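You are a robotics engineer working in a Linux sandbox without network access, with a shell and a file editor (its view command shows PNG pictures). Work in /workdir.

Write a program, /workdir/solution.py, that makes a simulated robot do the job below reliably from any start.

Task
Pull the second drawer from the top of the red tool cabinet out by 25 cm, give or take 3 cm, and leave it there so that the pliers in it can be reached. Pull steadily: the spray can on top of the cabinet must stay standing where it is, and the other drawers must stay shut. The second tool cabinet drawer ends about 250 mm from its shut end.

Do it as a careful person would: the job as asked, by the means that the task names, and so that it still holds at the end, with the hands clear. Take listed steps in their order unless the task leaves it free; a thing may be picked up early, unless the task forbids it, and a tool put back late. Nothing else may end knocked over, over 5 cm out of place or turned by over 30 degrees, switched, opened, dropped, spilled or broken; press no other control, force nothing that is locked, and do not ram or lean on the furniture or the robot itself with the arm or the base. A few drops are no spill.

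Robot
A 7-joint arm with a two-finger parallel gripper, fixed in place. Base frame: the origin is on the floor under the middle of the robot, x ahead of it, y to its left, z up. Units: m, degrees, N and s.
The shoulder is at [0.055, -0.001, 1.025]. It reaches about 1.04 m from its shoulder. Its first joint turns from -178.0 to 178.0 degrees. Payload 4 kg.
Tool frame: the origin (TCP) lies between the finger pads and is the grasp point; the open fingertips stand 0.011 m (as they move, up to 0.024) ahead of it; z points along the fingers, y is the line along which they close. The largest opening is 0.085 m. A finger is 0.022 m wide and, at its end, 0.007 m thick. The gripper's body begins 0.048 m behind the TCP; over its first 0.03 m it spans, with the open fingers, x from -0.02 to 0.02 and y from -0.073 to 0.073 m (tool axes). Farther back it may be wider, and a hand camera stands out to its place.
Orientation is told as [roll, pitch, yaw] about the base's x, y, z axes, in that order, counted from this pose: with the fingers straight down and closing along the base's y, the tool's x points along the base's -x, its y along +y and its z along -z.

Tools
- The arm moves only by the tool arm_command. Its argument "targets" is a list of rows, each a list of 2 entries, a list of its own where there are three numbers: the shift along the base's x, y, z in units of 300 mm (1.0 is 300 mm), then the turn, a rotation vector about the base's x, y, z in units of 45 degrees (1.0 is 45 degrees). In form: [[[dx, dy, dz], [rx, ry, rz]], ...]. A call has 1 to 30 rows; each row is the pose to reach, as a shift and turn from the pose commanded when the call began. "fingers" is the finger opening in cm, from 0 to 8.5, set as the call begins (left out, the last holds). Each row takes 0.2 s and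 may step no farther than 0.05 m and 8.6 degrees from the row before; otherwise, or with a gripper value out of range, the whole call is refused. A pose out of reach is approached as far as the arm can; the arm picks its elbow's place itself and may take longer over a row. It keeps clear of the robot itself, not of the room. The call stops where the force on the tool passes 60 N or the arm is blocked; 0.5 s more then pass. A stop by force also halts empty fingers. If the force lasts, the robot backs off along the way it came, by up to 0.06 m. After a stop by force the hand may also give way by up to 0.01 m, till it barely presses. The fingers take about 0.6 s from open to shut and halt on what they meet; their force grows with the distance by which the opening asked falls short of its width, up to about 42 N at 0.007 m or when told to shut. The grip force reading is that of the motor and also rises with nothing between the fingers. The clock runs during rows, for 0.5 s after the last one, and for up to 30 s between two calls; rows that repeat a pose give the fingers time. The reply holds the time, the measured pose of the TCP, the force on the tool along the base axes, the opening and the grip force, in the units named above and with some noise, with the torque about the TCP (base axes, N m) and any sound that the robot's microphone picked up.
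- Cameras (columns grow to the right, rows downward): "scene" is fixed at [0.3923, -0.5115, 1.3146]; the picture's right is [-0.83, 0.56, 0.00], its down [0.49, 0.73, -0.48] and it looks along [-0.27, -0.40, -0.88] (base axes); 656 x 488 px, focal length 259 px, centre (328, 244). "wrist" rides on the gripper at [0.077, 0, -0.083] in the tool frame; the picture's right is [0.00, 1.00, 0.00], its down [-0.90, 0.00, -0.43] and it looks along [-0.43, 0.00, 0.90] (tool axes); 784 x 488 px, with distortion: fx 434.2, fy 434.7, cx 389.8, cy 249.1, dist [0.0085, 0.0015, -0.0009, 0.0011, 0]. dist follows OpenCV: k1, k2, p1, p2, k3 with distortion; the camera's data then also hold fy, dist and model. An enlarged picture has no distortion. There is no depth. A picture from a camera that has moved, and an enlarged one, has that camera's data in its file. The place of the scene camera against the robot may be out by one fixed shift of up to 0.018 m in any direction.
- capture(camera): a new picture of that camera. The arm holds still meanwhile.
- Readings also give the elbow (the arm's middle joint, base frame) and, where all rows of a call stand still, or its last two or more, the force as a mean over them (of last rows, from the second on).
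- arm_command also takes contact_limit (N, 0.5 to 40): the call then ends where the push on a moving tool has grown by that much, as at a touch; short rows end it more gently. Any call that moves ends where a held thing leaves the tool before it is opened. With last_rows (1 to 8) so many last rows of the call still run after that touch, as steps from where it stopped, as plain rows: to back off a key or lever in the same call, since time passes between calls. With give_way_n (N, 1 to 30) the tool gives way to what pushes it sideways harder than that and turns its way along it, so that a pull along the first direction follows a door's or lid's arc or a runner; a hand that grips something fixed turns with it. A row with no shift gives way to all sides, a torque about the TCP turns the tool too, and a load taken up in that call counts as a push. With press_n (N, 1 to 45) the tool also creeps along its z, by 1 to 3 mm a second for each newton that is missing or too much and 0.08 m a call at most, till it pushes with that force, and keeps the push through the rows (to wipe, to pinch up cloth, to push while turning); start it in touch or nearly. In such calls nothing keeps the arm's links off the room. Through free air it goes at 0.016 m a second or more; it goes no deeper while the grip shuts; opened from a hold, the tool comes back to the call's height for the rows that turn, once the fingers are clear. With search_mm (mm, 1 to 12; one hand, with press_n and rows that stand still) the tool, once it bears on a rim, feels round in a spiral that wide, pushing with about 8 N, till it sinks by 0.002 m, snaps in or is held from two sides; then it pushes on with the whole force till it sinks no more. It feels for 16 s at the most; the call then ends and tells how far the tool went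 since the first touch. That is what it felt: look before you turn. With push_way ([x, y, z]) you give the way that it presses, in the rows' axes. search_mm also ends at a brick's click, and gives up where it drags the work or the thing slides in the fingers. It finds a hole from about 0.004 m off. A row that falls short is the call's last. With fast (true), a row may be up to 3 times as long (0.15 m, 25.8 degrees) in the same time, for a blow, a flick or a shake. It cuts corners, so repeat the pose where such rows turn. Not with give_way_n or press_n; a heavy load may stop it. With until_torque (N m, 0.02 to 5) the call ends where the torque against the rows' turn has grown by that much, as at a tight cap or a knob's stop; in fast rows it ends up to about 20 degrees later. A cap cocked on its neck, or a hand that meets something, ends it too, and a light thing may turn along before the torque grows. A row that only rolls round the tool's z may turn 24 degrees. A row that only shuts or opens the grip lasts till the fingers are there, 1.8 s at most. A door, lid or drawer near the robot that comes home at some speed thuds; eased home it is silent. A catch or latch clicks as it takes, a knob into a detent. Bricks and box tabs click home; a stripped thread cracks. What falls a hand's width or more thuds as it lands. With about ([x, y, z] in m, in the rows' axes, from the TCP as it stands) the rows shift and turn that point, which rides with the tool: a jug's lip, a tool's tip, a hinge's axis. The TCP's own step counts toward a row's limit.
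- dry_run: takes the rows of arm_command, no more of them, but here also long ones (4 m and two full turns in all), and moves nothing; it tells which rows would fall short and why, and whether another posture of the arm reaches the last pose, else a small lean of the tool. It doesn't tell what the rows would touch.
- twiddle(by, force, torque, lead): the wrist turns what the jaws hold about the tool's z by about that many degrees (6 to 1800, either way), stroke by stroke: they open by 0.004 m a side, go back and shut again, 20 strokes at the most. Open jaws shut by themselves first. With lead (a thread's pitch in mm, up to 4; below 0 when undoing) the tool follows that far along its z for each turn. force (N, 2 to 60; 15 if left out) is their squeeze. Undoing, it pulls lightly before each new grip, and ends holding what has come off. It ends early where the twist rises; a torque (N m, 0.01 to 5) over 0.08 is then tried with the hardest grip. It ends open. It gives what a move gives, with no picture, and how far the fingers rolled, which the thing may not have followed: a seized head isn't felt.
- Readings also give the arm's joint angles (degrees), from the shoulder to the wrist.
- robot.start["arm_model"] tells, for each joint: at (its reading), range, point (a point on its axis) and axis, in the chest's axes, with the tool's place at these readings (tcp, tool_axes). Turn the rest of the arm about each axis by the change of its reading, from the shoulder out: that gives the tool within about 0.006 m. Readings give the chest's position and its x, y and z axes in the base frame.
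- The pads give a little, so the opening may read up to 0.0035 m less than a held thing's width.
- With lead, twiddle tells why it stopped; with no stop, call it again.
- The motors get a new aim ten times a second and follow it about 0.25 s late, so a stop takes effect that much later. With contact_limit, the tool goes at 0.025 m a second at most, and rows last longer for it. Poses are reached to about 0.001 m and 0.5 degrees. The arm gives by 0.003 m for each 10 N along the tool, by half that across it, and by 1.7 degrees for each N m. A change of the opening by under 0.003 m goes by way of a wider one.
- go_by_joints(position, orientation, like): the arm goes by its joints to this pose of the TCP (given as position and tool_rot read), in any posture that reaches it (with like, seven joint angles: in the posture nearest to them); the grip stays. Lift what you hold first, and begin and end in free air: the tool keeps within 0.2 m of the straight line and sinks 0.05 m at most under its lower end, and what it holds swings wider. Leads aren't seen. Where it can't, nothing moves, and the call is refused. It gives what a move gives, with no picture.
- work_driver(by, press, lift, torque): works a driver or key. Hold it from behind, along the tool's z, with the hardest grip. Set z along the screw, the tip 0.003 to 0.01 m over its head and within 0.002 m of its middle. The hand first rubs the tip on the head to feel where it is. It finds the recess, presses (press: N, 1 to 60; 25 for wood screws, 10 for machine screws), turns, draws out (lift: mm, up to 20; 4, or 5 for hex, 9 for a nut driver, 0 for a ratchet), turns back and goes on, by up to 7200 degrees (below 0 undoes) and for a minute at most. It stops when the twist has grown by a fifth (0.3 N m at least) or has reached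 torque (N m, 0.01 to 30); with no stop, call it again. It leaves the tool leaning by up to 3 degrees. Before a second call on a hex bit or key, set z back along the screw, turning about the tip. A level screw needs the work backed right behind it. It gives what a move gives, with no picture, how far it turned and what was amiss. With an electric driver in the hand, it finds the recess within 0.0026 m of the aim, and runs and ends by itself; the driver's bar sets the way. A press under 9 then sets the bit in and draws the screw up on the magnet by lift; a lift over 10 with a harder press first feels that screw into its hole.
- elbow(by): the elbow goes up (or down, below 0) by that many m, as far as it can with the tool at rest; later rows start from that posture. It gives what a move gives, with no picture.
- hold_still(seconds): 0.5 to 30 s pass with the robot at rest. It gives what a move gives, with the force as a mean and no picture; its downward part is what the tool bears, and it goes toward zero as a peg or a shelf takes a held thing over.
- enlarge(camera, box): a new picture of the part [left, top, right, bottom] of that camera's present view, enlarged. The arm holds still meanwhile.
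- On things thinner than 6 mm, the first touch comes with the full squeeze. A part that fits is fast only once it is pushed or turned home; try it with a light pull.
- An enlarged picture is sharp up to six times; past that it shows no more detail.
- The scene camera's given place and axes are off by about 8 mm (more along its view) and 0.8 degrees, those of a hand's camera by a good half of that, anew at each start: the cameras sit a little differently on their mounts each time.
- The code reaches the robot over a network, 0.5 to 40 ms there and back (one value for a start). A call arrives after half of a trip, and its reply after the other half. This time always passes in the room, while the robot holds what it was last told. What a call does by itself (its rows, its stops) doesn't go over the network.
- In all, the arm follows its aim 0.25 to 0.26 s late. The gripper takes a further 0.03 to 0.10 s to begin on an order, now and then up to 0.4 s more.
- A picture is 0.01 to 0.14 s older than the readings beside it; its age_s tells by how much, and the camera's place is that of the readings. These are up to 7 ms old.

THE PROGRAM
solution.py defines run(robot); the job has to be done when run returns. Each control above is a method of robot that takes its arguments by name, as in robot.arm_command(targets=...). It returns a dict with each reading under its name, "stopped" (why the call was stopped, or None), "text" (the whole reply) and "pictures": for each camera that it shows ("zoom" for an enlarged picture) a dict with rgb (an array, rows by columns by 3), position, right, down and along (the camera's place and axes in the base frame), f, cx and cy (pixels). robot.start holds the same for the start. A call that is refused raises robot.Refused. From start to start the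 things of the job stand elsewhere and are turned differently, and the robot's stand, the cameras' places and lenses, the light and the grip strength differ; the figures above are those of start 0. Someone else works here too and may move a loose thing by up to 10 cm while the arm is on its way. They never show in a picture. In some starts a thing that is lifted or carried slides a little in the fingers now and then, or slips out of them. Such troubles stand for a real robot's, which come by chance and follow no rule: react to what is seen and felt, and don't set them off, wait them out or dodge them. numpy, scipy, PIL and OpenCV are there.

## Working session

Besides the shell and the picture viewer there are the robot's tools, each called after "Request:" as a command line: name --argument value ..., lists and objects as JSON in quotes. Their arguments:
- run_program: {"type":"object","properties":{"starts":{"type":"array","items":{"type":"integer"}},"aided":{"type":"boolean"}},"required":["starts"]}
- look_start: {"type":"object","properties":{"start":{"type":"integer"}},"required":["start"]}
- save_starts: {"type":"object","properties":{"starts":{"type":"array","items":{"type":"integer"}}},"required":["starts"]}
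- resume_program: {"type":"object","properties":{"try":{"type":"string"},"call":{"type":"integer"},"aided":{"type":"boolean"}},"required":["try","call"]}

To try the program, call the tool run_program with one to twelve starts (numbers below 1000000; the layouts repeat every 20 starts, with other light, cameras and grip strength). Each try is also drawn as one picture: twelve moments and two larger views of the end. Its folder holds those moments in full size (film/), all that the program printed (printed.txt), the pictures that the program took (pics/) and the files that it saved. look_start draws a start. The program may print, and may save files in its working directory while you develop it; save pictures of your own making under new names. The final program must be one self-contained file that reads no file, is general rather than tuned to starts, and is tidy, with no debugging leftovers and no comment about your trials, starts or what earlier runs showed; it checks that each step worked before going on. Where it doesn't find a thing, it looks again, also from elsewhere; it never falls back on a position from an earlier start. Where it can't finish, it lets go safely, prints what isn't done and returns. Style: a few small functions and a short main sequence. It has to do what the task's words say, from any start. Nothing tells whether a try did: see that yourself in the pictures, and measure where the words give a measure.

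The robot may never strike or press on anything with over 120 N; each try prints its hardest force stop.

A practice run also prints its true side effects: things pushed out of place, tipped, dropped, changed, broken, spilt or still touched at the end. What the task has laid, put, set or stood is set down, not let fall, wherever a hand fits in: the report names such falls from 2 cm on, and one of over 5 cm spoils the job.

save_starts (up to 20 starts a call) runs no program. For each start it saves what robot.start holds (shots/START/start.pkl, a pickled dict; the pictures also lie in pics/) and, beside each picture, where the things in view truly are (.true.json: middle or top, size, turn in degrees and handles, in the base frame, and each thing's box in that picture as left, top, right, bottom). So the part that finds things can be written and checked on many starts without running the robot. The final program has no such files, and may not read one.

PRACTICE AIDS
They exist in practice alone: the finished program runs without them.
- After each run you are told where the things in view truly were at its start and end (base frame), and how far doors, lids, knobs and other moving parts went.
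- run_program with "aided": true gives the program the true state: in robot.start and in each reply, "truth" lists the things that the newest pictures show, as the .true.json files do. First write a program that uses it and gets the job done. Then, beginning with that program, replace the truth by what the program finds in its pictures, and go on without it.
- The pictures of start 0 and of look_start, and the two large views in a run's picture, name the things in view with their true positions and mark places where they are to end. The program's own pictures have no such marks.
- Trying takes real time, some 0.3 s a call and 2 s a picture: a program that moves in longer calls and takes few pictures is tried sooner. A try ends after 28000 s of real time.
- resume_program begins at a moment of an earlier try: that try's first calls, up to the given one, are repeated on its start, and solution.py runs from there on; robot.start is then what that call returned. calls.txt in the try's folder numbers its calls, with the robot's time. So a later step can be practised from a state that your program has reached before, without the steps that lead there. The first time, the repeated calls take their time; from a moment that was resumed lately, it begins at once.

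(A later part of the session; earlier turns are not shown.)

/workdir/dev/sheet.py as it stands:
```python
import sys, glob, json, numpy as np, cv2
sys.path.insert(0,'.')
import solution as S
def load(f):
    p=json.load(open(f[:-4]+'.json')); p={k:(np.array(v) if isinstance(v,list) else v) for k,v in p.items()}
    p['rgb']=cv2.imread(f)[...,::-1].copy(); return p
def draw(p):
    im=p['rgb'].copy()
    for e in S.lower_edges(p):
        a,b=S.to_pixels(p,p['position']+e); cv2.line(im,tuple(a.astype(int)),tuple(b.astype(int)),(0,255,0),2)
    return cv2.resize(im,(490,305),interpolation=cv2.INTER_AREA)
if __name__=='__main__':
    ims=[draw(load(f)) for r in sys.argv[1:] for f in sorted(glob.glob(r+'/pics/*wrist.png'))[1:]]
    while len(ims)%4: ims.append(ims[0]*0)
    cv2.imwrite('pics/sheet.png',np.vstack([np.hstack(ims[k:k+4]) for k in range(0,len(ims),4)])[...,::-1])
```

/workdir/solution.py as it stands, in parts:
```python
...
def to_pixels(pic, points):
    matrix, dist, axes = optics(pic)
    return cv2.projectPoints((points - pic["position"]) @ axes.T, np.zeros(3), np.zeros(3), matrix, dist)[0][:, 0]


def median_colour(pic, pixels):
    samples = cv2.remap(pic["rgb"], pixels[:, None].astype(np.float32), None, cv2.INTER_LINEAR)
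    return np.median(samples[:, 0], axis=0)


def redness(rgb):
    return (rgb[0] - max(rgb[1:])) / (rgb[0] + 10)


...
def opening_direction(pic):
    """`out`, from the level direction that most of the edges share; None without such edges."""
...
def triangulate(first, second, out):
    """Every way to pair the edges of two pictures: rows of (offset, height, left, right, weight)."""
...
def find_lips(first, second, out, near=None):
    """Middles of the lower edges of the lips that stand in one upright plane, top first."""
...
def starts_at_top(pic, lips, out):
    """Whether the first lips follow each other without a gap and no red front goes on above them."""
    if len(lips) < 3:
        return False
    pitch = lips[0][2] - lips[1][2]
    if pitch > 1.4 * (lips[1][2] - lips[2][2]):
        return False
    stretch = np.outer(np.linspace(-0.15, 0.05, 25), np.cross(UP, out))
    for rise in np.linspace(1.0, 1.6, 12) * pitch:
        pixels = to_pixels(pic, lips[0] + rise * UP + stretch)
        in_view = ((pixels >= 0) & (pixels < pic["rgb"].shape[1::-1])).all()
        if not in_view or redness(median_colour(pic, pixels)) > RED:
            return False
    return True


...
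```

View /workdir/pics/sheet.png

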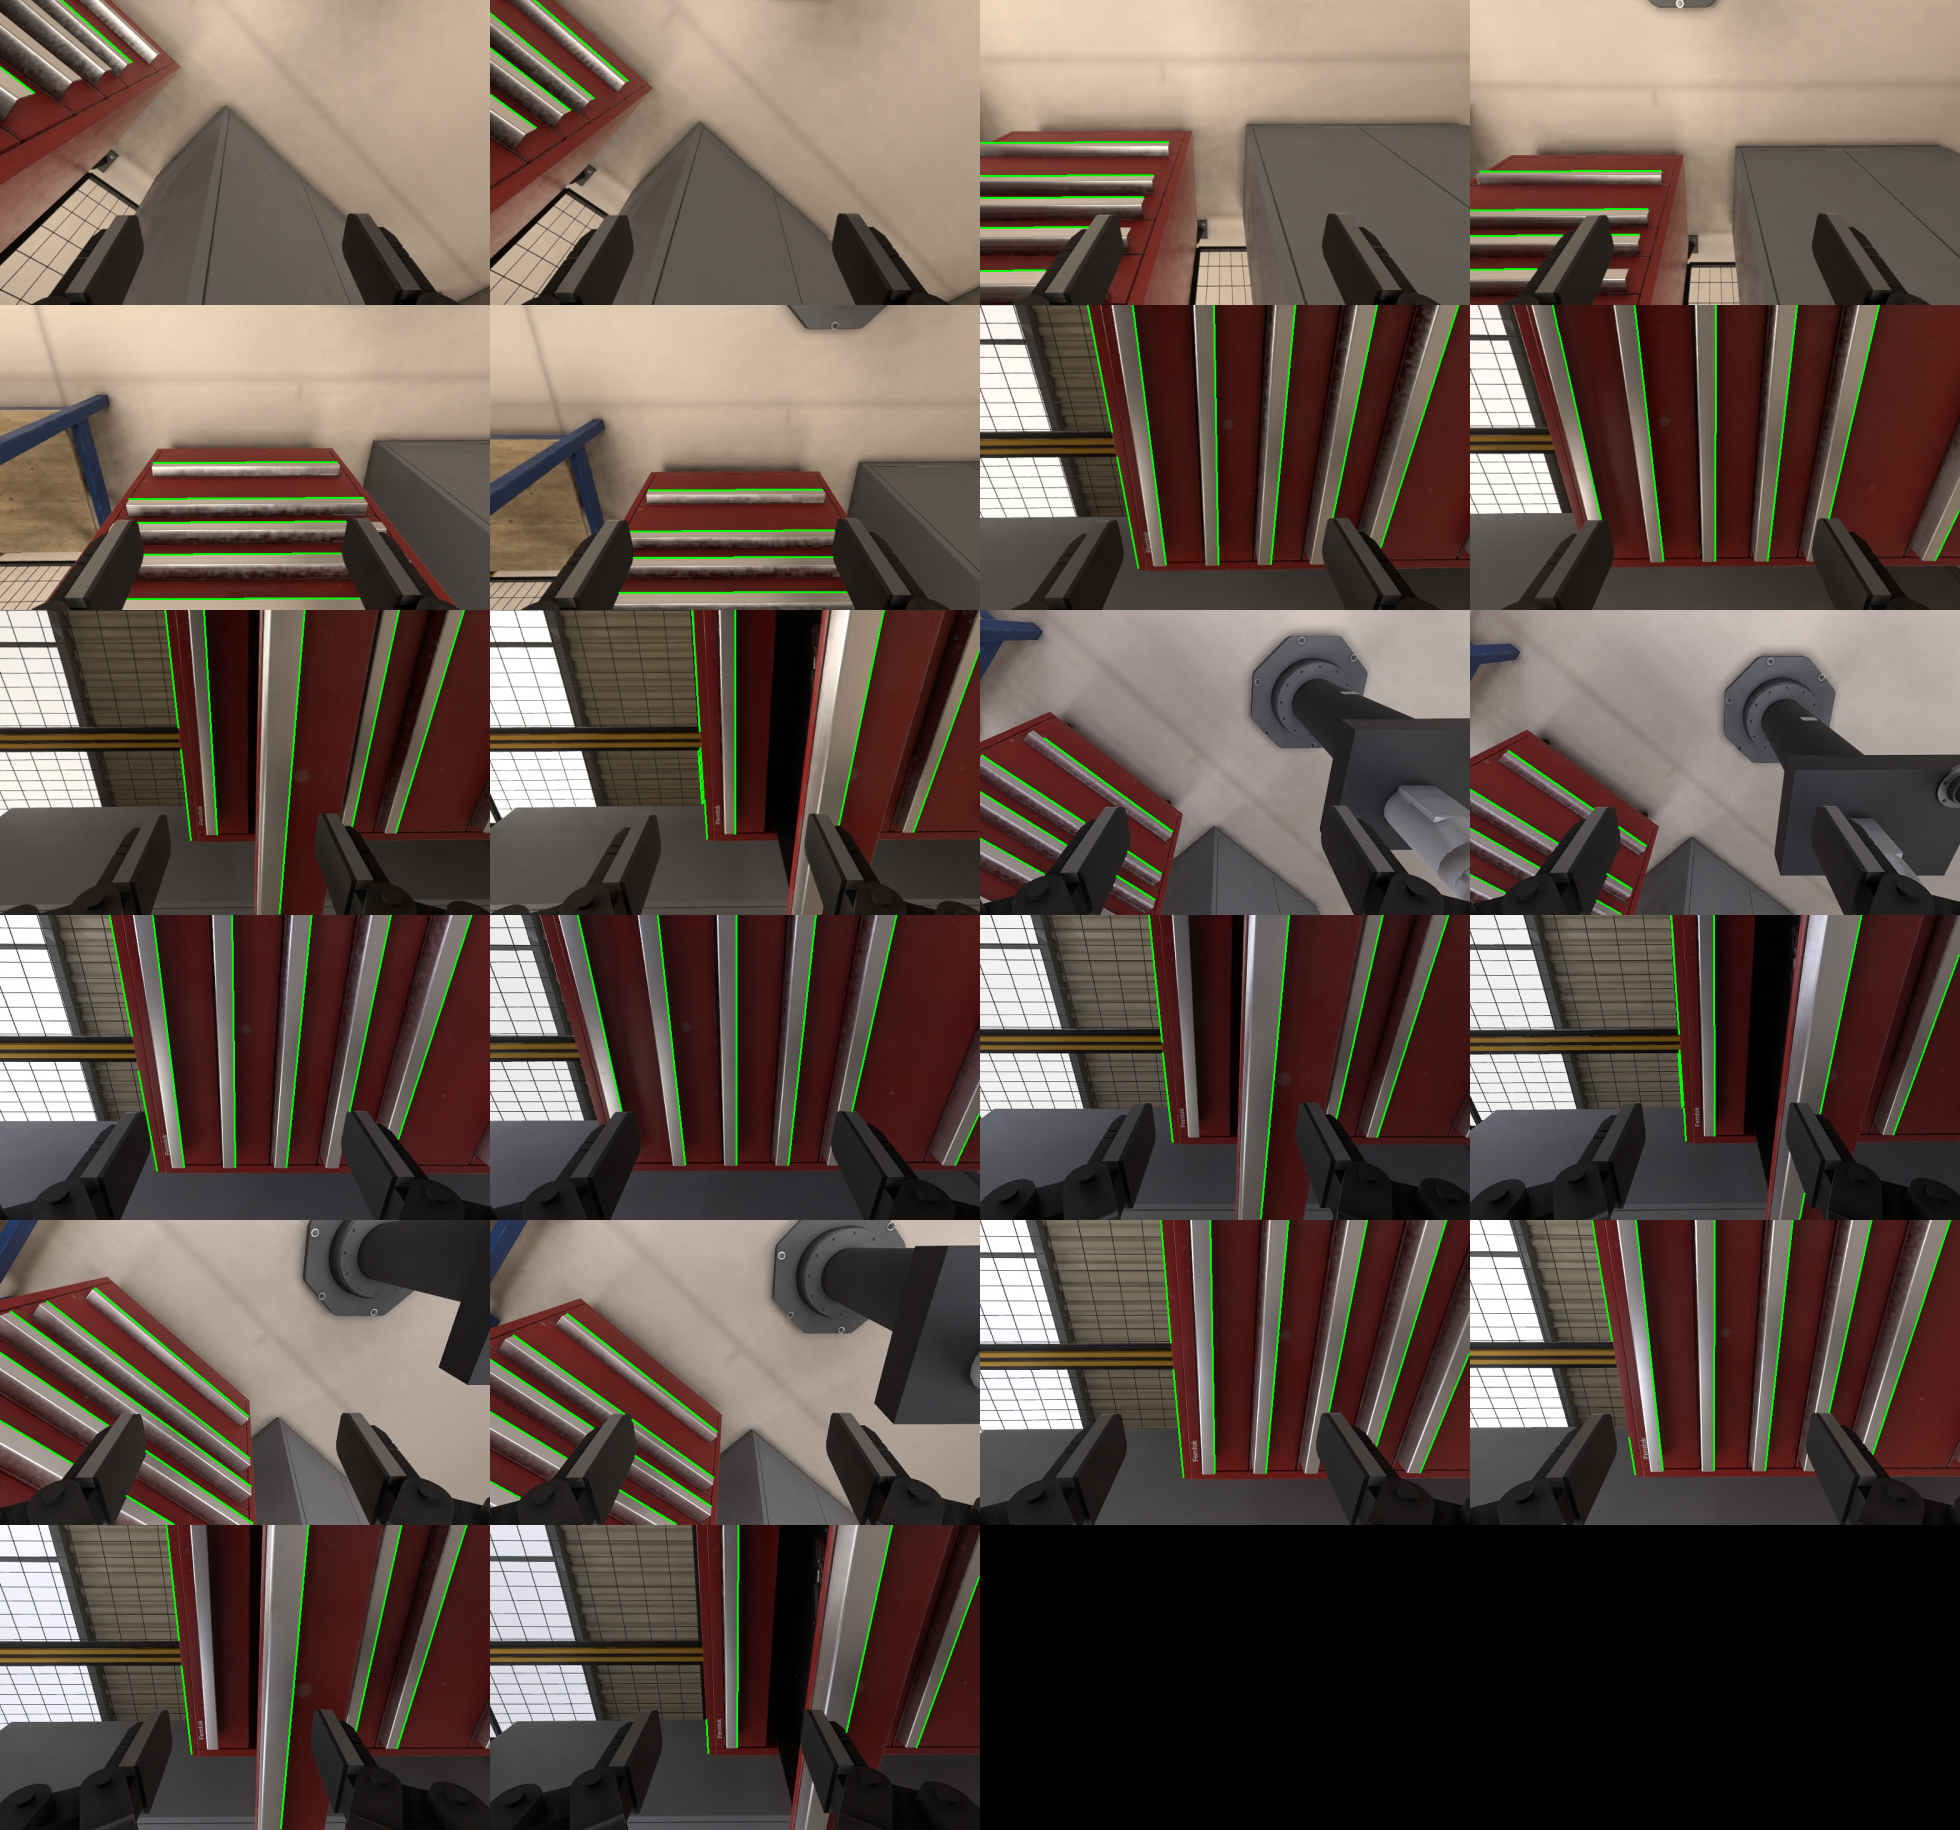

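```bash
cd /workdir; python3 - <<'EOF'
s=open('solution.py').read()
s=s.replace('''    """Whether the first lips follow each other without a gap and no red front goes on above them."""''','''    """Whether the first three lips are evenly spaced and no red front goes on above them."""''')
s=s.replace("    if pitch > 1.4 * (lips[1][2] - lips[2][2]):\n","    if abs(pitch / (lips[1][2] - lips[2][2]) - 1) > 0.2:\n")
open('solution.py','w').write(s)
EOF
```

```text
(no output)
```

Request:
run_program --starts '[101,102,103,104,105,106,107,110,113,116,118,119]'

```text
start 101: the program ran to its end; ended at 59 s after 38 calls; force stops 0; side effects: none; picture: runs/007_start101/film.png
truly, at the start (base frame, m): second tool cabinet drawer middle [0.474, -0.828, 0.779], slid to 0.0 (shut 0.0, open 0.375); spray can middle [0.392, -0.984, 1.049], turned -63.0 degrees
truly, at the end (base frame, m): second tool cabinet drawer middle [0.299, -0.653, 0.779], slid to 0.2478 (shut 0.0, open 0.375); spray can middle [0.392, -0.984, 1.049], turned -63.0 degrees; pliers middle [0.346, -0.74, 0.766], turned -102.0 degrees
truly, parts that move: second tool cabinet drawer slides from 0 (shut) to 375 (open) mm: 0 at the start, 0 to 247.8 on the way, 247.8 at the end; top tool cabinet drawer slides from 0 (shut) to 375 (open) mm: 0 at the start, 0 to 0 on the way, 0 at the end; third tool cabinet drawer slides from 0 (shut) to 375 (open) mm: 0 at the start, 0 to 0 on the way, 0 at the end; fourth tool cabinet drawer slides from 0 (shut) to 375 (open) mm: 0 at the start, 0 to 0 on the way, 0 at the end; fifth tool cabinet drawer slides from 0 (shut) to 375 (open) mm: 0 at the start, 0 to 0 on the way, 0 at the end
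Done: the second drawer stands 248 mm out.

start 102: the program ran to its end; ended at 54 s after 32 calls; force stops 0; side effects: none; picture: runs/007_start102/film.png
truly, at the start (base frame, m): second tool cabinet drawer middle [0.368, -0.793, 0.779], slid to 0.0 (shut 0.0, open 0.375); spray can middle [0.145, -0.958, 1.049], turned -78.0 degrees
truly, at the end (base frame, m): second tool cabinet drawer middle [0.193, -0.618, 0.779], slid to 0.2477 (shut 0.0, open 0.375); spray can middle [0.145, -0.958, 1.049], turned -78.0 degrees; pliers middle [0.24, -0.705, 0.766], turned -102.0 degrees
truly, parts that move: second tool cabinet drawer slides from 0 (shut) to 375 (open) mm: 0 at the start, 0 to 247.7 on the way, 247.7 at the end; top tool cabinet drawer slides from 0 (shut) to 375 (open) mm: 0 at the start, 0 to 0 on the way, 0 at the end; third tool cabinet drawer slides from 0 (shut) to 375 (open) mm: 0 at the start, 0 to 0 on the way, 0 at the end; fourth tool cabinet drawer slides from 0 (shut) to 375 (open) mm: 0 at the start, 0 to 0 on the way, 0 at the end; fifth tool cabinet drawer slides from 0 (shut) to 375 (open) mm: 0 at the start, 0 to 0 on the way, 0 at the end
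Done: the second drawer stands 247 mm out.

start 103: the program ran to its end; ended at 53 s after 32 calls; force stops 0; side effects: none; picture: runs/007_start103/film.png
truly, at the start (base frame, m): second tool cabinet drawer middle [0.404, -0.828, 0.779], slid to 0.0 (shut 0.0, open 0.375); spray can middle [0.228, -1.037, 1.049], turned -173.0 degrees
truly, at the end (base frame, m): second tool cabinet drawer middle [0.229, -0.654, 0.779], slid to 0.247 (shut 0.0, open 0.375); spray can middle [0.228, -1.037, 1.049], turned -173.0 degrees; pliers middle [0.276, -0.741, 0.766], turned -102.0 degrees
truly, parts that move: second tool cabinet drawer slides from 0 (shut) to 375 (open) mm: 0 at the start, 0 to 247 on the way, 247 at the end; third tool cabinet drawer slides from 0 (shut) to 375 (open) mm: 0 at the start, 0 to 0 on the way, 0 at the end; fourth tool cabinet drawer slides from 0 (shut) to 375 (open) mm: 0 at the start, 0 to 0 on the way, 0 at the end; top tool cabinet drawer slides from 0 (shut) to 375 (open) mm: 0 at the start, 0 to 0 on the way, 0 at the end; fifth tool cabinet drawer slides from 0 (shut) to 375 (open) mm: 0 at the start, 0 to 0 on the way, 0 at the end
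Done: the second drawer stands 246 mm out.

start 104: the program ran to its end; ended at 53 s after 32 calls; force stops 0; side effects: none; picture: runs/007_start104/film.png
truly, at the start (base frame, m): second tool cabinet drawer middle [0.369, -0.864, 0.779], slid to 0.0 (shut 0.0, open 0.375); spray can middle [0.145, -1.051, 1.049], turned -144.0 degrees
truly, at the end (base frame, m): second tool cabinet drawer middle [0.193, -0.688, 0.779], slid to 0.2479 (shut 0.0, open 0.375); spray can middle [0.145, -1.051, 1.049], turned -144.0 degrees; pliers middle [0.24, -0.775, 0.766], turned -102.0 degrees
truly, parts that move: second tool cabinet drawer slides from 0 (shut) to 375 (open) mm: 0 at the start, 0 to 247.9 on the way, 247.9 at the end; third tool cabinet drawer slides from 0 (shut) to 375 (open) mm: 0 at the start, 0 to 0 on the way, 0 at the end; top tool cabinet drawer slides from 0 (shut) to 375 (open) mm: 0 at the start, 0 to 0 on the way, 0 at the end; fourth tool cabinet drawer slides from 0 (shut) to 375 (open) mm: 0 at the start, 0 to 0 on the way, 0 at the end; fifth tool cabinet drawer slides from 0 (shut) to 375 (open) mm: 0 at the start, 0 to 0 on the way, 0 at the end
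Done: the second drawer stands 246 mm out.

start 105: the program ran to its end; ended at 58 s after 38 calls; force stops 0; side effects: none; picture: runs/007_start105/film.png
truly, at the start (base frame, m): second tool cabinet drawer middle [0.368, -0.864, 0.779], slid to 0.0 (shut 0.0, open 0.375); spray can middle [0.216, -1.044, 1.049], turned 153.0 degrees
truly, at the end (base frame, m): second tool cabinet drawer middle [0.193, -0.689, 0.779], slid to 0.2475 (shut 0.0, open 0.375); spray can middle [0.216, -1.044, 1.049], turned 153.0 degrees; pliers middle [0.241, -0.776, 0.766], turned -102.0 degrees
truly, parts that move: second tool cabinet drawer slides from 0 (shut) to 375 (open) mm: 0 at the start, 0 to 247.5 on the way, 247.5 at the end; top tool cabinet drawer slides from 0 (shut) to 375 (open) mm: 0 at the start, 0 to 0 on the way, 0 at the end; third tool cabinet drawer slides from 0 (shut) to 375 (open) mm: 0 at the start, 0 to 0 on the way, 0 at the end; fourth tool cabinet drawer slides from 0 (shut) to 375 (open) mm: 0 at the start, 0 to 0 on the way, 0 at the end; fifth tool cabinet drawer slides from 0 (shut) to 375 (open) mm: 0 at the start, 0 to 0 on the way, 0 at the end
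Done: the second drawer stands 247 mm out.

start 106: the program ran to its end; ended at 54 s after 32 calls; force stops 0; side effects: none; picture: runs/007_start106/film.png
truly, at the start (base frame, m): second tool cabinet drawer middle [0.439, -0.793, 0.779], slid to 0.0 (shut 0.0, open 0.375); spray can middle [0.286, -0.965, 1.049], turned 141.0 degrees
truly, at the end (base frame, m): second tool cabinet drawer middle [0.265, -0.618, 0.779], slid to 0.247 (shut 0.0, open 0.375); spray can middle [0.286, -0.965, 1.049], turned 141.0 degrees; pliers middle [0.312, -0.705, 0.766], turned -102.0 degrees
truly, parts that move: second tool cabinet drawer slides from 0 (shut) to 375 (open) mm: 0 at the start, 0 to 247 on the way, 247 at the end; top tool cabinet drawer slides from 0 (shut) to 375 (open) mm: 0 at the start, 0 to 0 on the way, 0 at the end; third tool cabinet drawer slides from 0 (shut) to 375 (open) mm: 0 at the start, 0 to 0 on the way, 0 at the end; fourth tool cabinet drawer slides from 0 (shut) to 375 (open) mm: 0 at the start, 0 to 0 on the way, 0 at the end; fifth tool cabinet drawer slides from 0 (shut) to 375 (open) mm: 0 at the start, 0 to 0 on the way, 0 at the end
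Done: the second drawer stands 246 mm out.

start 107: the program ran to its end; ended at 54 s after 32 calls; force stops 0; side effects: none; picture: runs/007_start107/film.png
truly, at the start (base frame, m): second tool cabinet drawer middle [0.404, -0.828, 0.779], slid to 0.0 (shut 0.0, open 0.375); spray can middle [0.337, -0.988, 1.049], turned 89.0 degrees
truly, at the end (base frame, m): second tool cabinet drawer middle [0.229, -0.653, 0.779], slid to 0.2474 (shut 0.0, open 0.375); spray can middle [0.337, -0.988, 1.049], turned 89.0 degrees; pliers middle [0.276, -0.741, 0.766], turned -102.0 degrees
truly, parts that move: second tool cabinet drawer slides from 0 (shut) to 375 (open) mm: 0 at the start, 0 to 247.4 on the way, 247.4 at the end; top tool cabinet drawer slides from 0 (shut) to 375 (open) mm: 0 at the start, 0 to 0 on the way, 0 at the end; third tool cabinet drawer slides from 0 (shut) to 375 (open) mm: 0 at the start, 0 to 0 on the way, 0 at the end; fourth tool cabinet drawer slides from 0 (shut) to 375 (open) mm: 0 at the start, 0 to 0 on the way, 0 at the end; fifth tool cabinet drawer slides from 0 (shut) to 375 (open) mm: 0 at the start, 0 to 0 on the way, 0 at the end
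Done: the second drawer stands 250 mm out.

start 110: the program ran to its end; ended at 58 s after 38 calls; force stops 0; side effects: none; picture: runs/007_start110/film.png
truly, at the start (base frame, m): second tool cabinet drawer middle [0.404, -0.899, 0.779], slid to 0.0 (shut 0.0, open 0.375); spray can middle [0.275, -0.995, 1.049], turned -67.0 degrees
truly, at the end (base frame, m): second tool cabinet drawer middle [0.23, -0.725, 0.779], slid to 0.2458 (shut 0.0, open 0.375); spray can middle [0.275, -0.995, 1.049], turned -67.0 degrees; pliers middle [0.277, -0.812, 0.766], turned -102.0 degrees
truly, parts that move: second tool cabinet drawer slides from 0 (shut) to 375 (open) mm: 0 at the start, 0 to 245.8 on the way, 245.8 at the end; top tool cabinet drawer slides from 0 (shut) to 375 (open) mm: 0 at the start, 0 to 0 on the way, 0 at the end; third tool cabinet drawer slides from 0 (shut) to 375 (open) mm: 0 at the start, 0 to 0 on the way, 0 at the end; fourth tool cabinet drawer slides from 0 (shut) to 375 (open) mm: 0 at the start, 0 to 0 on the way, 0 at the end; fifth tool cabinet drawer slides from 0 (shut) to 375 (open) mm: 0 at the start, 0 to 0 on the way, 0 at the end
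Done: the second drawer stands 248 mm out.

start 113: the program ran to its end; ended at 54 s after 32 calls; force stops 0; side effects: none; picture: runs/007_start113/film.png
truly, at the start (base frame, m): second tool cabinet drawer middle [0.368, -0.864, 0.779], slid to 0.0 (shut 0.0, open 0.375); spray can middle [0.233, -1.024, 1.049], turned -96.0 degrees
truly, at the end (base frame, m): second tool cabinet drawer middle [0.194, -0.69, 0.779], slid to 0.2461 (shut 0.0, open 0.375); spray can middle [0.233, -1.024, 1.049], turned -96.0 degrees; pliers middle [0.242, -0.777, 0.766], turned -102.0 degrees
truly, parts that move: second tool cabinet drawer slides from 0 (shut) to 375 (open) mm: 0 at the start, 0 to 246.1 on the way, 246.1 at the end; top tool cabinet drawer slides from 0 (shut) to 375 (open) mm: 0 at the start, 0 to 0 on the way, 0 at the end; third tool cabinet drawer slides from 0 (shut) to 375 (open) mm: 0 at the start, 0 to 0 on the way, 0 at the end; fourth tool cabinet drawer slides from 0 (shut) to 375 (open) mm: 0 at the start, 0 to 0 on the way, 0 at the end; fifth tool cabinet drawer slides from 0 (shut) to 375 (open) mm: 0 at the start, 0 to 0 on the way, 0 at the end
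Done: the second drawer stands 249 mm out.

start 116: the program ran to its end; ended at 54 s after 32 calls; force stops 0; side effects: none; picture: runs/007_start116/film.png
truly, at the start (base frame, m): second tool cabinet drawer middle [0.439, -0.793, 0.779], slid to 0.0 (shut 0.0, open 0.375); spray can middle [0.262, -0.933, 1.049], turned -7.0 degrees
truly, at the end (base frame, m): second tool cabinet drawer middle [0.264, -0.618, 0.779], slid to 0.247 (shut 0.0, open 0.375); spray can middle [0.262, -0.933, 1.049], turned -7.0 degrees; pliers middle [0.312, -0.705, 0.766], turned -102.0 degrees
truly, parts that move: second tool cabinet drawer slides from 0 (shut) to 375 (open) mm: 0 at the start, 0 to 247 on the way, 247 at the end; top tool cabinet drawer slides from 0 (shut) to 375 (open) mm: 0 at the start, 0 to 0 on the way, 0 at the end; third tool cabinet drawer slides from 0 (shut) to 375 (open) mm: 0 at the start, 0 to 0 on the way, 0 at the end; fourth tool cabinet drawer slides from 0 (shut) to 375 (open) mm: 0 at the start, 0 to 0 on the way, 0 at the end; fifth tool cabinet drawer slides from 0 (shut) to 375 (open) mm: 0 at the start, 0 to 0 on the way, 0 at the end
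Done: the second drawer stands 249 mm out.

start 118: the program ran to its end; ended at 54 s after 32 calls; force stops 0; side effects: none; picture: runs/007_start118/film.png
truly, at the start (base frame, m): second tool cabinet drawer middle [0.404, -0.828, 0.779], slid to 0.0 (shut 0.0, open 0.375); spray can middle [0.301, -0.951, 1.049], turned -165.0 degrees
truly, at the end (base frame, m): second tool cabinet drawer middle [0.229, -0.653, 0.779], slid to 0.2471 (shut 0.0, open 0.375); spray can middle [0.301, -0.951, 1.049], turned -165.0 degrees; pliers middle [0.276, -0.741, 0.766], turned -102.0 degrees
truly, parts that move: second tool cabinet drawer slides from 0 (shut) to 375 (open) mm: 0 at the start, 0 to 247.1 on the way, 247.1 at the end; top tool cabinet drawer slides from 0 (shut) to 375 (open) mm: 0 at the start, 0 to 0 on the way, 0 at the end; third tool cabinet drawer slides from 0 (shut) to 375 (open) mm: 0 at the start, 0 to 0 on the way, 0 at the end; fourth tool cabinet drawer slides from 0 (shut) to 375 (open) mm: 0 at the start, 0 to 0 on the way, 0 at the end; fifth tool cabinet drawer slides from 0 (shut) to 375 (open) mm: 0 at the start, 0 to 0 on the way, 0 at the end
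Done: the second drawer stands 244 mm out.

start 119: the program ran to its end; ended at 46 s after 26 calls; force stops 0; side effects: none; picture: runs/007_start119/film.png
truly, at the start (base frame, m): second tool cabinet drawer middle [0.333, -0.828, 0.779], slid to 0.0 (shut 0.0, open 0.375); spray can middle [0.108, -0.927, 1.049], turned -176.0 degrees
truly, at the end (base frame, m): second tool cabinet drawer middle [0.158, -0.653, 0.779], slid to 0.2472 (shut 0.0, open 0.375); spray can middle [0.108, -0.927, 1.049], turned -176.0 degrees; pliers middle [0.206, -0.741, 0.766], turned -102.0 degrees
truly, parts that move: second tool cabinet drawer slides from 0 (shut) to 375 (open) mm: 0 at the start, 0 to 247.2 on the way, 247.2 at the end; top tool cabinet drawer slides from 0 (shut) to 375 (open) mm: 0 at the start, 0 to 0 on the way, 0 at the end; third tool cabinet drawer slides from 0 (shut) to 375 (open) mm: 0 at the start, 0 to 0 on the way, 0 at the end; fourth tool cabinet drawer slides from 0 (shut) to 375 (open) mm: 0 at the start, 0 to 0 on the way, 0 at the end; fifth tool cabinet drawer slides from 0 (shut) to 375 (open) mm: 0 at the start, 0 to 0 on the way, 0 at the end
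Done: the second drawer stands 250 mm out.
```

```bash
cd /workdir; cat > dev/margins.py <<'EOF'
import sys, glob, json, re, numpy as np, cv2
sys.path.insert(0,'.'); sys.path.insert(0,'dev')
import solution as S
from sheet import load
n=np.array([-1,1,0])/2**.5; u=np.cross(S.UP,n)
def truth(run):
    i=int(run.split('start')[-1])%20
    t=json.load(open(f'shots/{i}/pics/000_wrist.true.json'))['things']+json.load(open(f'shots/{i}/pics/000_scene.true.json'))['things']
    return np.array([x for x in t if 'drawer' in x['name']][0]['handles'][0])
def stats(pic,h,travel):
    res=[]
    for k in range(5):
        z=0.8105+0.0935*(1-k); o=h*[1,1,0]+n*(0.002+(travel if k==1 else 0))+z*S.UP
        if travel and k>1: continue
        px=S.to_pixels(pic,o+np.outer(np.linspace(-0.12,0.05,20),u))
        if not((px>10)&(px<[774,478])).all(): continue
        g=[S.median_colour(pic,px+[d,0]) for d in range(-14,15)]
        G=np.array([c[1] for c in g]); j=np.argmin(np.diff(G)[4:-4])+4
        ab,be=g[j-2],g[j+4]
        res.append((k,round(S.redness(be),2),round(S.redness(ab),2),round(ab[1]/max(be[1],1),1),be.astype(int).tolist()))
    return res
if __name__=='__main__':
  allst=[]
  for run in sys.argv[1:]:
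    h=truth(run); pics=[load(f) for f in sorted(glob.glob(run+'/pics/*wrist.png'))[1:]]
    line=run+' '
    for a,b in zip(pics[::2],pics[1::2]):
        down=a['along'][2]<-0.5
        if down:
            out=S.opening_direction(a); lips=S.find_lips(a,b,out)
            line+=f"| C yaw{np.degrees(np.arctan2(out[1],out[0]))-135:+.1f} n{len(lips)} "+(f"s{(lips[0]-h)@n*1000:+.0f} u{(lips[0]-h)@u*1000:+.0f} z{lips[0][2]:.3f} " if lips else '')
        elif b['position'][2]<a['position'][2]:
            lips=S.find_lips(a,b,out,near=h)
            line+=f"| F n{len(lips)} s{(lips[1]-h)@n*1000-2:+.0f} dz{(lips[1][2]-0.8105)*1000:+.0f} top{lips[0][2]:.3f} "
            allst+=[(run,'F')+s for p in (a,b) for s in stats(p,h,0)]
            lip=lips[1]
        else:
            P=S.triangulate(a,b,out); ok=np.abs(P[:,1]-lip[2])<0.015
            line+='| M '+str([(round((p[0]-lip@out)*1000),round((p[1]-lip[2])*1000,1),round(p[4],2)) for p in P[ok].tolist()])
            allst+=[(run,'M')+s for p in (a,b) for s in stats(p,h,0.247)]
    print(line.replace('np.float64',''))
  for key,name in ((lambda s:s[3],'below'),(lambda s:-s[4],'above'),(lambda s:s[5],'ratio')):
    for ph,ks in (('F',range(5)),('M',[0]),('M',[1])):
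        print(name,ph,ks,[(s[0][-3:],s[2],float(s[3]),float(s[4]),float(s[5]),s[6]) for s in sorted([s for s in allst if s[1]==ph and s[2] in ks],key=key)[:3]])
EOF
python3 dev/margins.py runs/006_* runs/007_*
```

```text
runs/006_start0 | C yaw-0.1 n6 s-1 u+7 z0.806 | C yaw-0.1 n5 s+0 u+3 z0.807 | F n5 s-3 dz+3 top0.907 | M [(247, (0.5), 0.86)]
runs/006_start15 | C yaw+0.2 n4 s+6 u+7 z0.814 | F n5 s-6 dz+4 top0.908 | M [(249, (-1.6), 0.81)]
runs/006_start8 | C yaw+0.3 n1 s-3 u-181 z0.538 | C yaw+0.5 n4 s-2 u+7 z0.726 | C yaw+0.5 n4 s+1 u+5 z0.723 | F n5 s+3 dz+2 top0.905 | M [(247, (-0.9), 0.85)]
runs/006_start9 | C yaw+0.5 n4 s+6 u+6 z0.719 | F n5 s-4 dz-0 top0.903 | M [(247, (-0.4), 0.76), (246, (-0.5), 0.18)]
runs/007_start101 | C yaw-0.1 n5 s-1 u-51 z0.896 | C yaw-0.1 n5 s+1 u-8 z0.805 | C yaw-0.1 n5 s+0 u-9 z0.804 | F n5 s-9 dz-2 top0.902 | M [(248, (1.0), 0.84)]
runs/007_start102 | C yaw+0.0 n4 s+4 u-0 z0.715 | C yaw+0.0 n5 s+4 u+1 z0.811 | F n5 s+8 dz+1 top0.904 | M [(247, (1.2), 0.82)]
runs/007_start103 | C yaw+0.7 n3 s-1 u+4 z0.620 | F n5 s-9 dz-87 top0.815 | F n5 s-8 dz+6 top0.908 | M [(246, (-0.9), 0.9)]
runs/007_start104 | C yaw+0.1 n4 s+4 u-2 z0.717 | F n4 s-1 dz-98 top0.806 | F n5 s+0 dz-4 top0.900 | M [(246, (0.2), 0.79), (249, (0.7), 0.21)]
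runs/007_start105 | C yaw-0.2 n3 s+3 u-144 z0.799 | C yaw-0.2 n5 s+4 u+2 z0.800 | C yaw-0.2 n4 s+3 u+1 z0.800 | F n5 s-9 dz-2 top0.901 | M [(247, (0.3), 0.77)]
runs/007_start106 | C yaw+0.0 n5 s+1 u-3 z0.799 | C yaw+0.0 n6 s+0 u-5 z0.895 | F n4 s-2 dz+1 top0.905 | M [(246, (2.0), 0.84)]
runs/007_start107 | C yaw+0.0 n4 s+0 u+5 z0.720 | C yaw+0.0 n5 s-2 u+3 z0.810 | F n5 s-8 dz+5 top0.909 | M [(250, (-1.1), 0.89)]
runs/007_start110 | C yaw+0.4 n5 s-4 u-50 z0.801 | C yaw+0.4 n6 s-6 u+3 z0.893 | C yaw+0.3 n7 s-7 u+0 z0.892 | F n4 s-8 dz+2 top0.906 | M [(248, (-0.8), 0.87)]
runs/007_start113 | C yaw+0.7 n5 s+5 u+7 z0.812 | C yaw+0.7 n5 s+5 u+4 z0.811 | F n5 s-7 dz-2 top0.902 | M [(249, (-1.6), 0.77), (248, (-1.9), 0.23)]
runs/007_start116 | C yaw+0.3 n4 s+8 u-3 z0.725 | C yaw+0.2 n6 s+6 u+2 z0.910 | F n4 s+1 dz-0 top0.904 | M [(249, (-0.8), 0.8)]
runs/007_start118 | C yaw+0.0 n4 s+4 u-10 z0.721 | C yaw+0.2 n6 s+7 u-5 z0.817 | F n5 s+5 dz-2 top0.902 | M [(244, (1.0), 0.78)]
runs/007_start119 | C yaw+0.2 n5 s+4 u+9 z0.812 | F n5 s-2 dz+2 top0.906 | M [(250, (-0.6), 0.84)]
below F range(0, 5) [('rt9', 0, 0.22, 0.03, 4.0, [43, 31, 30]), ('102', 0, 0.36, -0.17, 13.5, [32, 15, 17]), ('104', 0, 0.39, 0.09, 4.5, [45, 24, 20])]
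below M [0] [('102', 0, 0.26, -0.15, 10.3, [25, 15, 16]), ('106', 0, 0.3, 0.04, 7.5, [24, 14, 12]), ('101', 0, 0.31, 0.07, 10.6, [16, 8, 7])]
below M [1] [('rt0', 1, 0.53, 0.03, 7.6, [33, 10, 9]), ('102', 1, 0.53, -0.08, 6.3, [49, 18, 17]), ('105', 1, 0.53, 0.06, 4.0, [56, 21, 17])]
above F range(0, 5) [('107', 3, 0.58, 0.57, 1.1, [57, 18, 15]), ('103', 4, 0.57, 0.56, 1.0, [87, 32, 26]), ('103', 3, 0.56, 0.55, 1.0, [75, 28, 23])]
above M [0] [('113', 0, 0.42, 0.12, 8.5, [33, 15, 12]), ('rt8', 0, 0.47, 0.1, 9.0, [26, 9, 8]), ('104', 0, 0.5, 0.1, 8.1, [32, 11, 10])]
above M [1] [('103', 1, 0.59, 0.55, 1.1, [65, 20, 16]), ('103', 1, 0.56, 0.54, 1.0, [83, 31, 26]), ('110', 1, 0.57, 0.14, 4.2, [60, 20, 17])]
ratio F range(0, 5) [('103', 4, 0.55, 0.53, 0.9, [88, 34, 28]), ('103', 3, 0.56, 0.55, 1.0, [75, 28, 23]), ('103', 4, 0.57, 0.56, 1.0, [87, 32, 26])]
ratio M [0] [('104', 0, 0.39, 0.09, 5.9, [31, 15, 13]), ('105', 0, 0.37, 0.03, 6.1, [25, 12, 11]), ('113', 0, 0.36, 0.1, 7.3, [36, 19, 17])]
ratio M [1] [('103', 1, 0.56, 0.54, 1.0, [83, 31, 26]), ('103', 1, 0.59, 0.55, 1.1, [65, 20, 16]), ('113', 1, 0.59, 0.14, 3.8, [84, 29, 24])]
```

```bash
cd /workdir; cat > dev/top.py <<'EOF'
import sys; sys.path.insert(0,'dev')
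from margins import *
from sheet import draw
ims=[]
for run in sys.argv[1:]:
    h=truth(run); pics=[load(f) for f in sorted(glob.glob(run+'/pics/*wrist.png'))[1:]]
    for a,b in zip(pics[::2],pics[1::2]):
        if a['along'][2]>-0.5 and b['position'][2]<a['position'][2]:
            line=run
            for p in (a,b):
                line+=f" | z{p['position'][2]:.2f}"
                for z0 in (0.904,0.8105):
                    r=[]
                    for rise in np.linspace(1,1.6,12)*0.0935:
                        px=S.to_pixels(p,h*[1,1,0]+(z0+rise)*S.UP+np.outer(np.linspace(-0.15,0.05,25),u))
                        if ((px>=0)&(px<[784,488])).all(): r.append(S.redness(S.median_colour(p,px)))
                    line+=f" {max(r) if r else np.nan:.2f}({len(r)})"
                if run[-3:] in('103','104','102','rt9'): ims.append(draw(p))
            print(line)
while len(ims)%4: ims.append(ims[0]*0)
if ims: cv2.imwrite('pics/sheet.png',np.vstack([np.hstack(ims[k:k+4]) for k in range(0,len(ims),4)])[...,::-1])
EOF
python3 dev/top.py runs/006_* runs/007_*
```

```text
runs/006_start0 | z0.89 0.06(12) 0.62(12) | z0.81 0.05(12) 0.57(12)
runs/006_start15 | z0.89 0.09(12) 0.62(12) | z0.81 0.08(12) 0.51(12)
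runs/006_start8 | z0.80 0.12(12) 0.56(12) | z0.72 0.02(6) 0.56(12)
runs/006_start9 | z0.80 0.08(12) 0.57(12) | z0.72 0.04(7) 0.51(12)
runs/007_start101 | z0.88 0.11(12) 0.62(12) | z0.80 0.12(12) 0.54(12)
runs/007_start102 | z0.89 0.03(12) 0.57(12) | z0.81 0.02(12) 0.42(12)
runs/007_start103 | z0.70 0.00(1) 0.56(12) | z0.62 nan(0) 0.39(4)
runs/007_start103 | z0.80 0.16(12) 0.61(12) | z0.72 0.00(6) 0.58(12)
runs/007_start104 | z0.80 0.14(12) 0.57(12) | z0.72 0.00(6) 0.50(12)
runs/007_start104 | z0.90 0.13(12) 0.63(12) | z0.82 0.13(12) 0.59(12)
runs/007_start105 | z0.88 0.07(12) 0.63(12) | z0.80 0.07(12) 0.58(12)
runs/007_start106 | z0.97 0.09(12) 0.64(12) | z0.90 0.11(12) 0.60(12)
runs/007_start107 | z0.89 0.11(12) 0.60(12) | z0.81 0.10(12) 0.54(12)
runs/007_start110 | z0.97 0.16(12) 0.64(12) | z0.89 0.14(12) 0.58(12)
runs/007_start113 | z0.89 0.16(12) 0.64(12) | z0.81 0.17(12) 0.60(12)
runs/007_start116 | z0.99 0.12(12) 0.65(12) | z0.91 0.11(12) 0.64(12)
runs/007_start118 | z0.90 0.15(12) 0.57(12) | z0.82 0.09(12) 0.48(12)
runs/007_start119 | z0.89 0.12(12) 0.62(12) | z0.81 0.12(12) 0.57(12)
```

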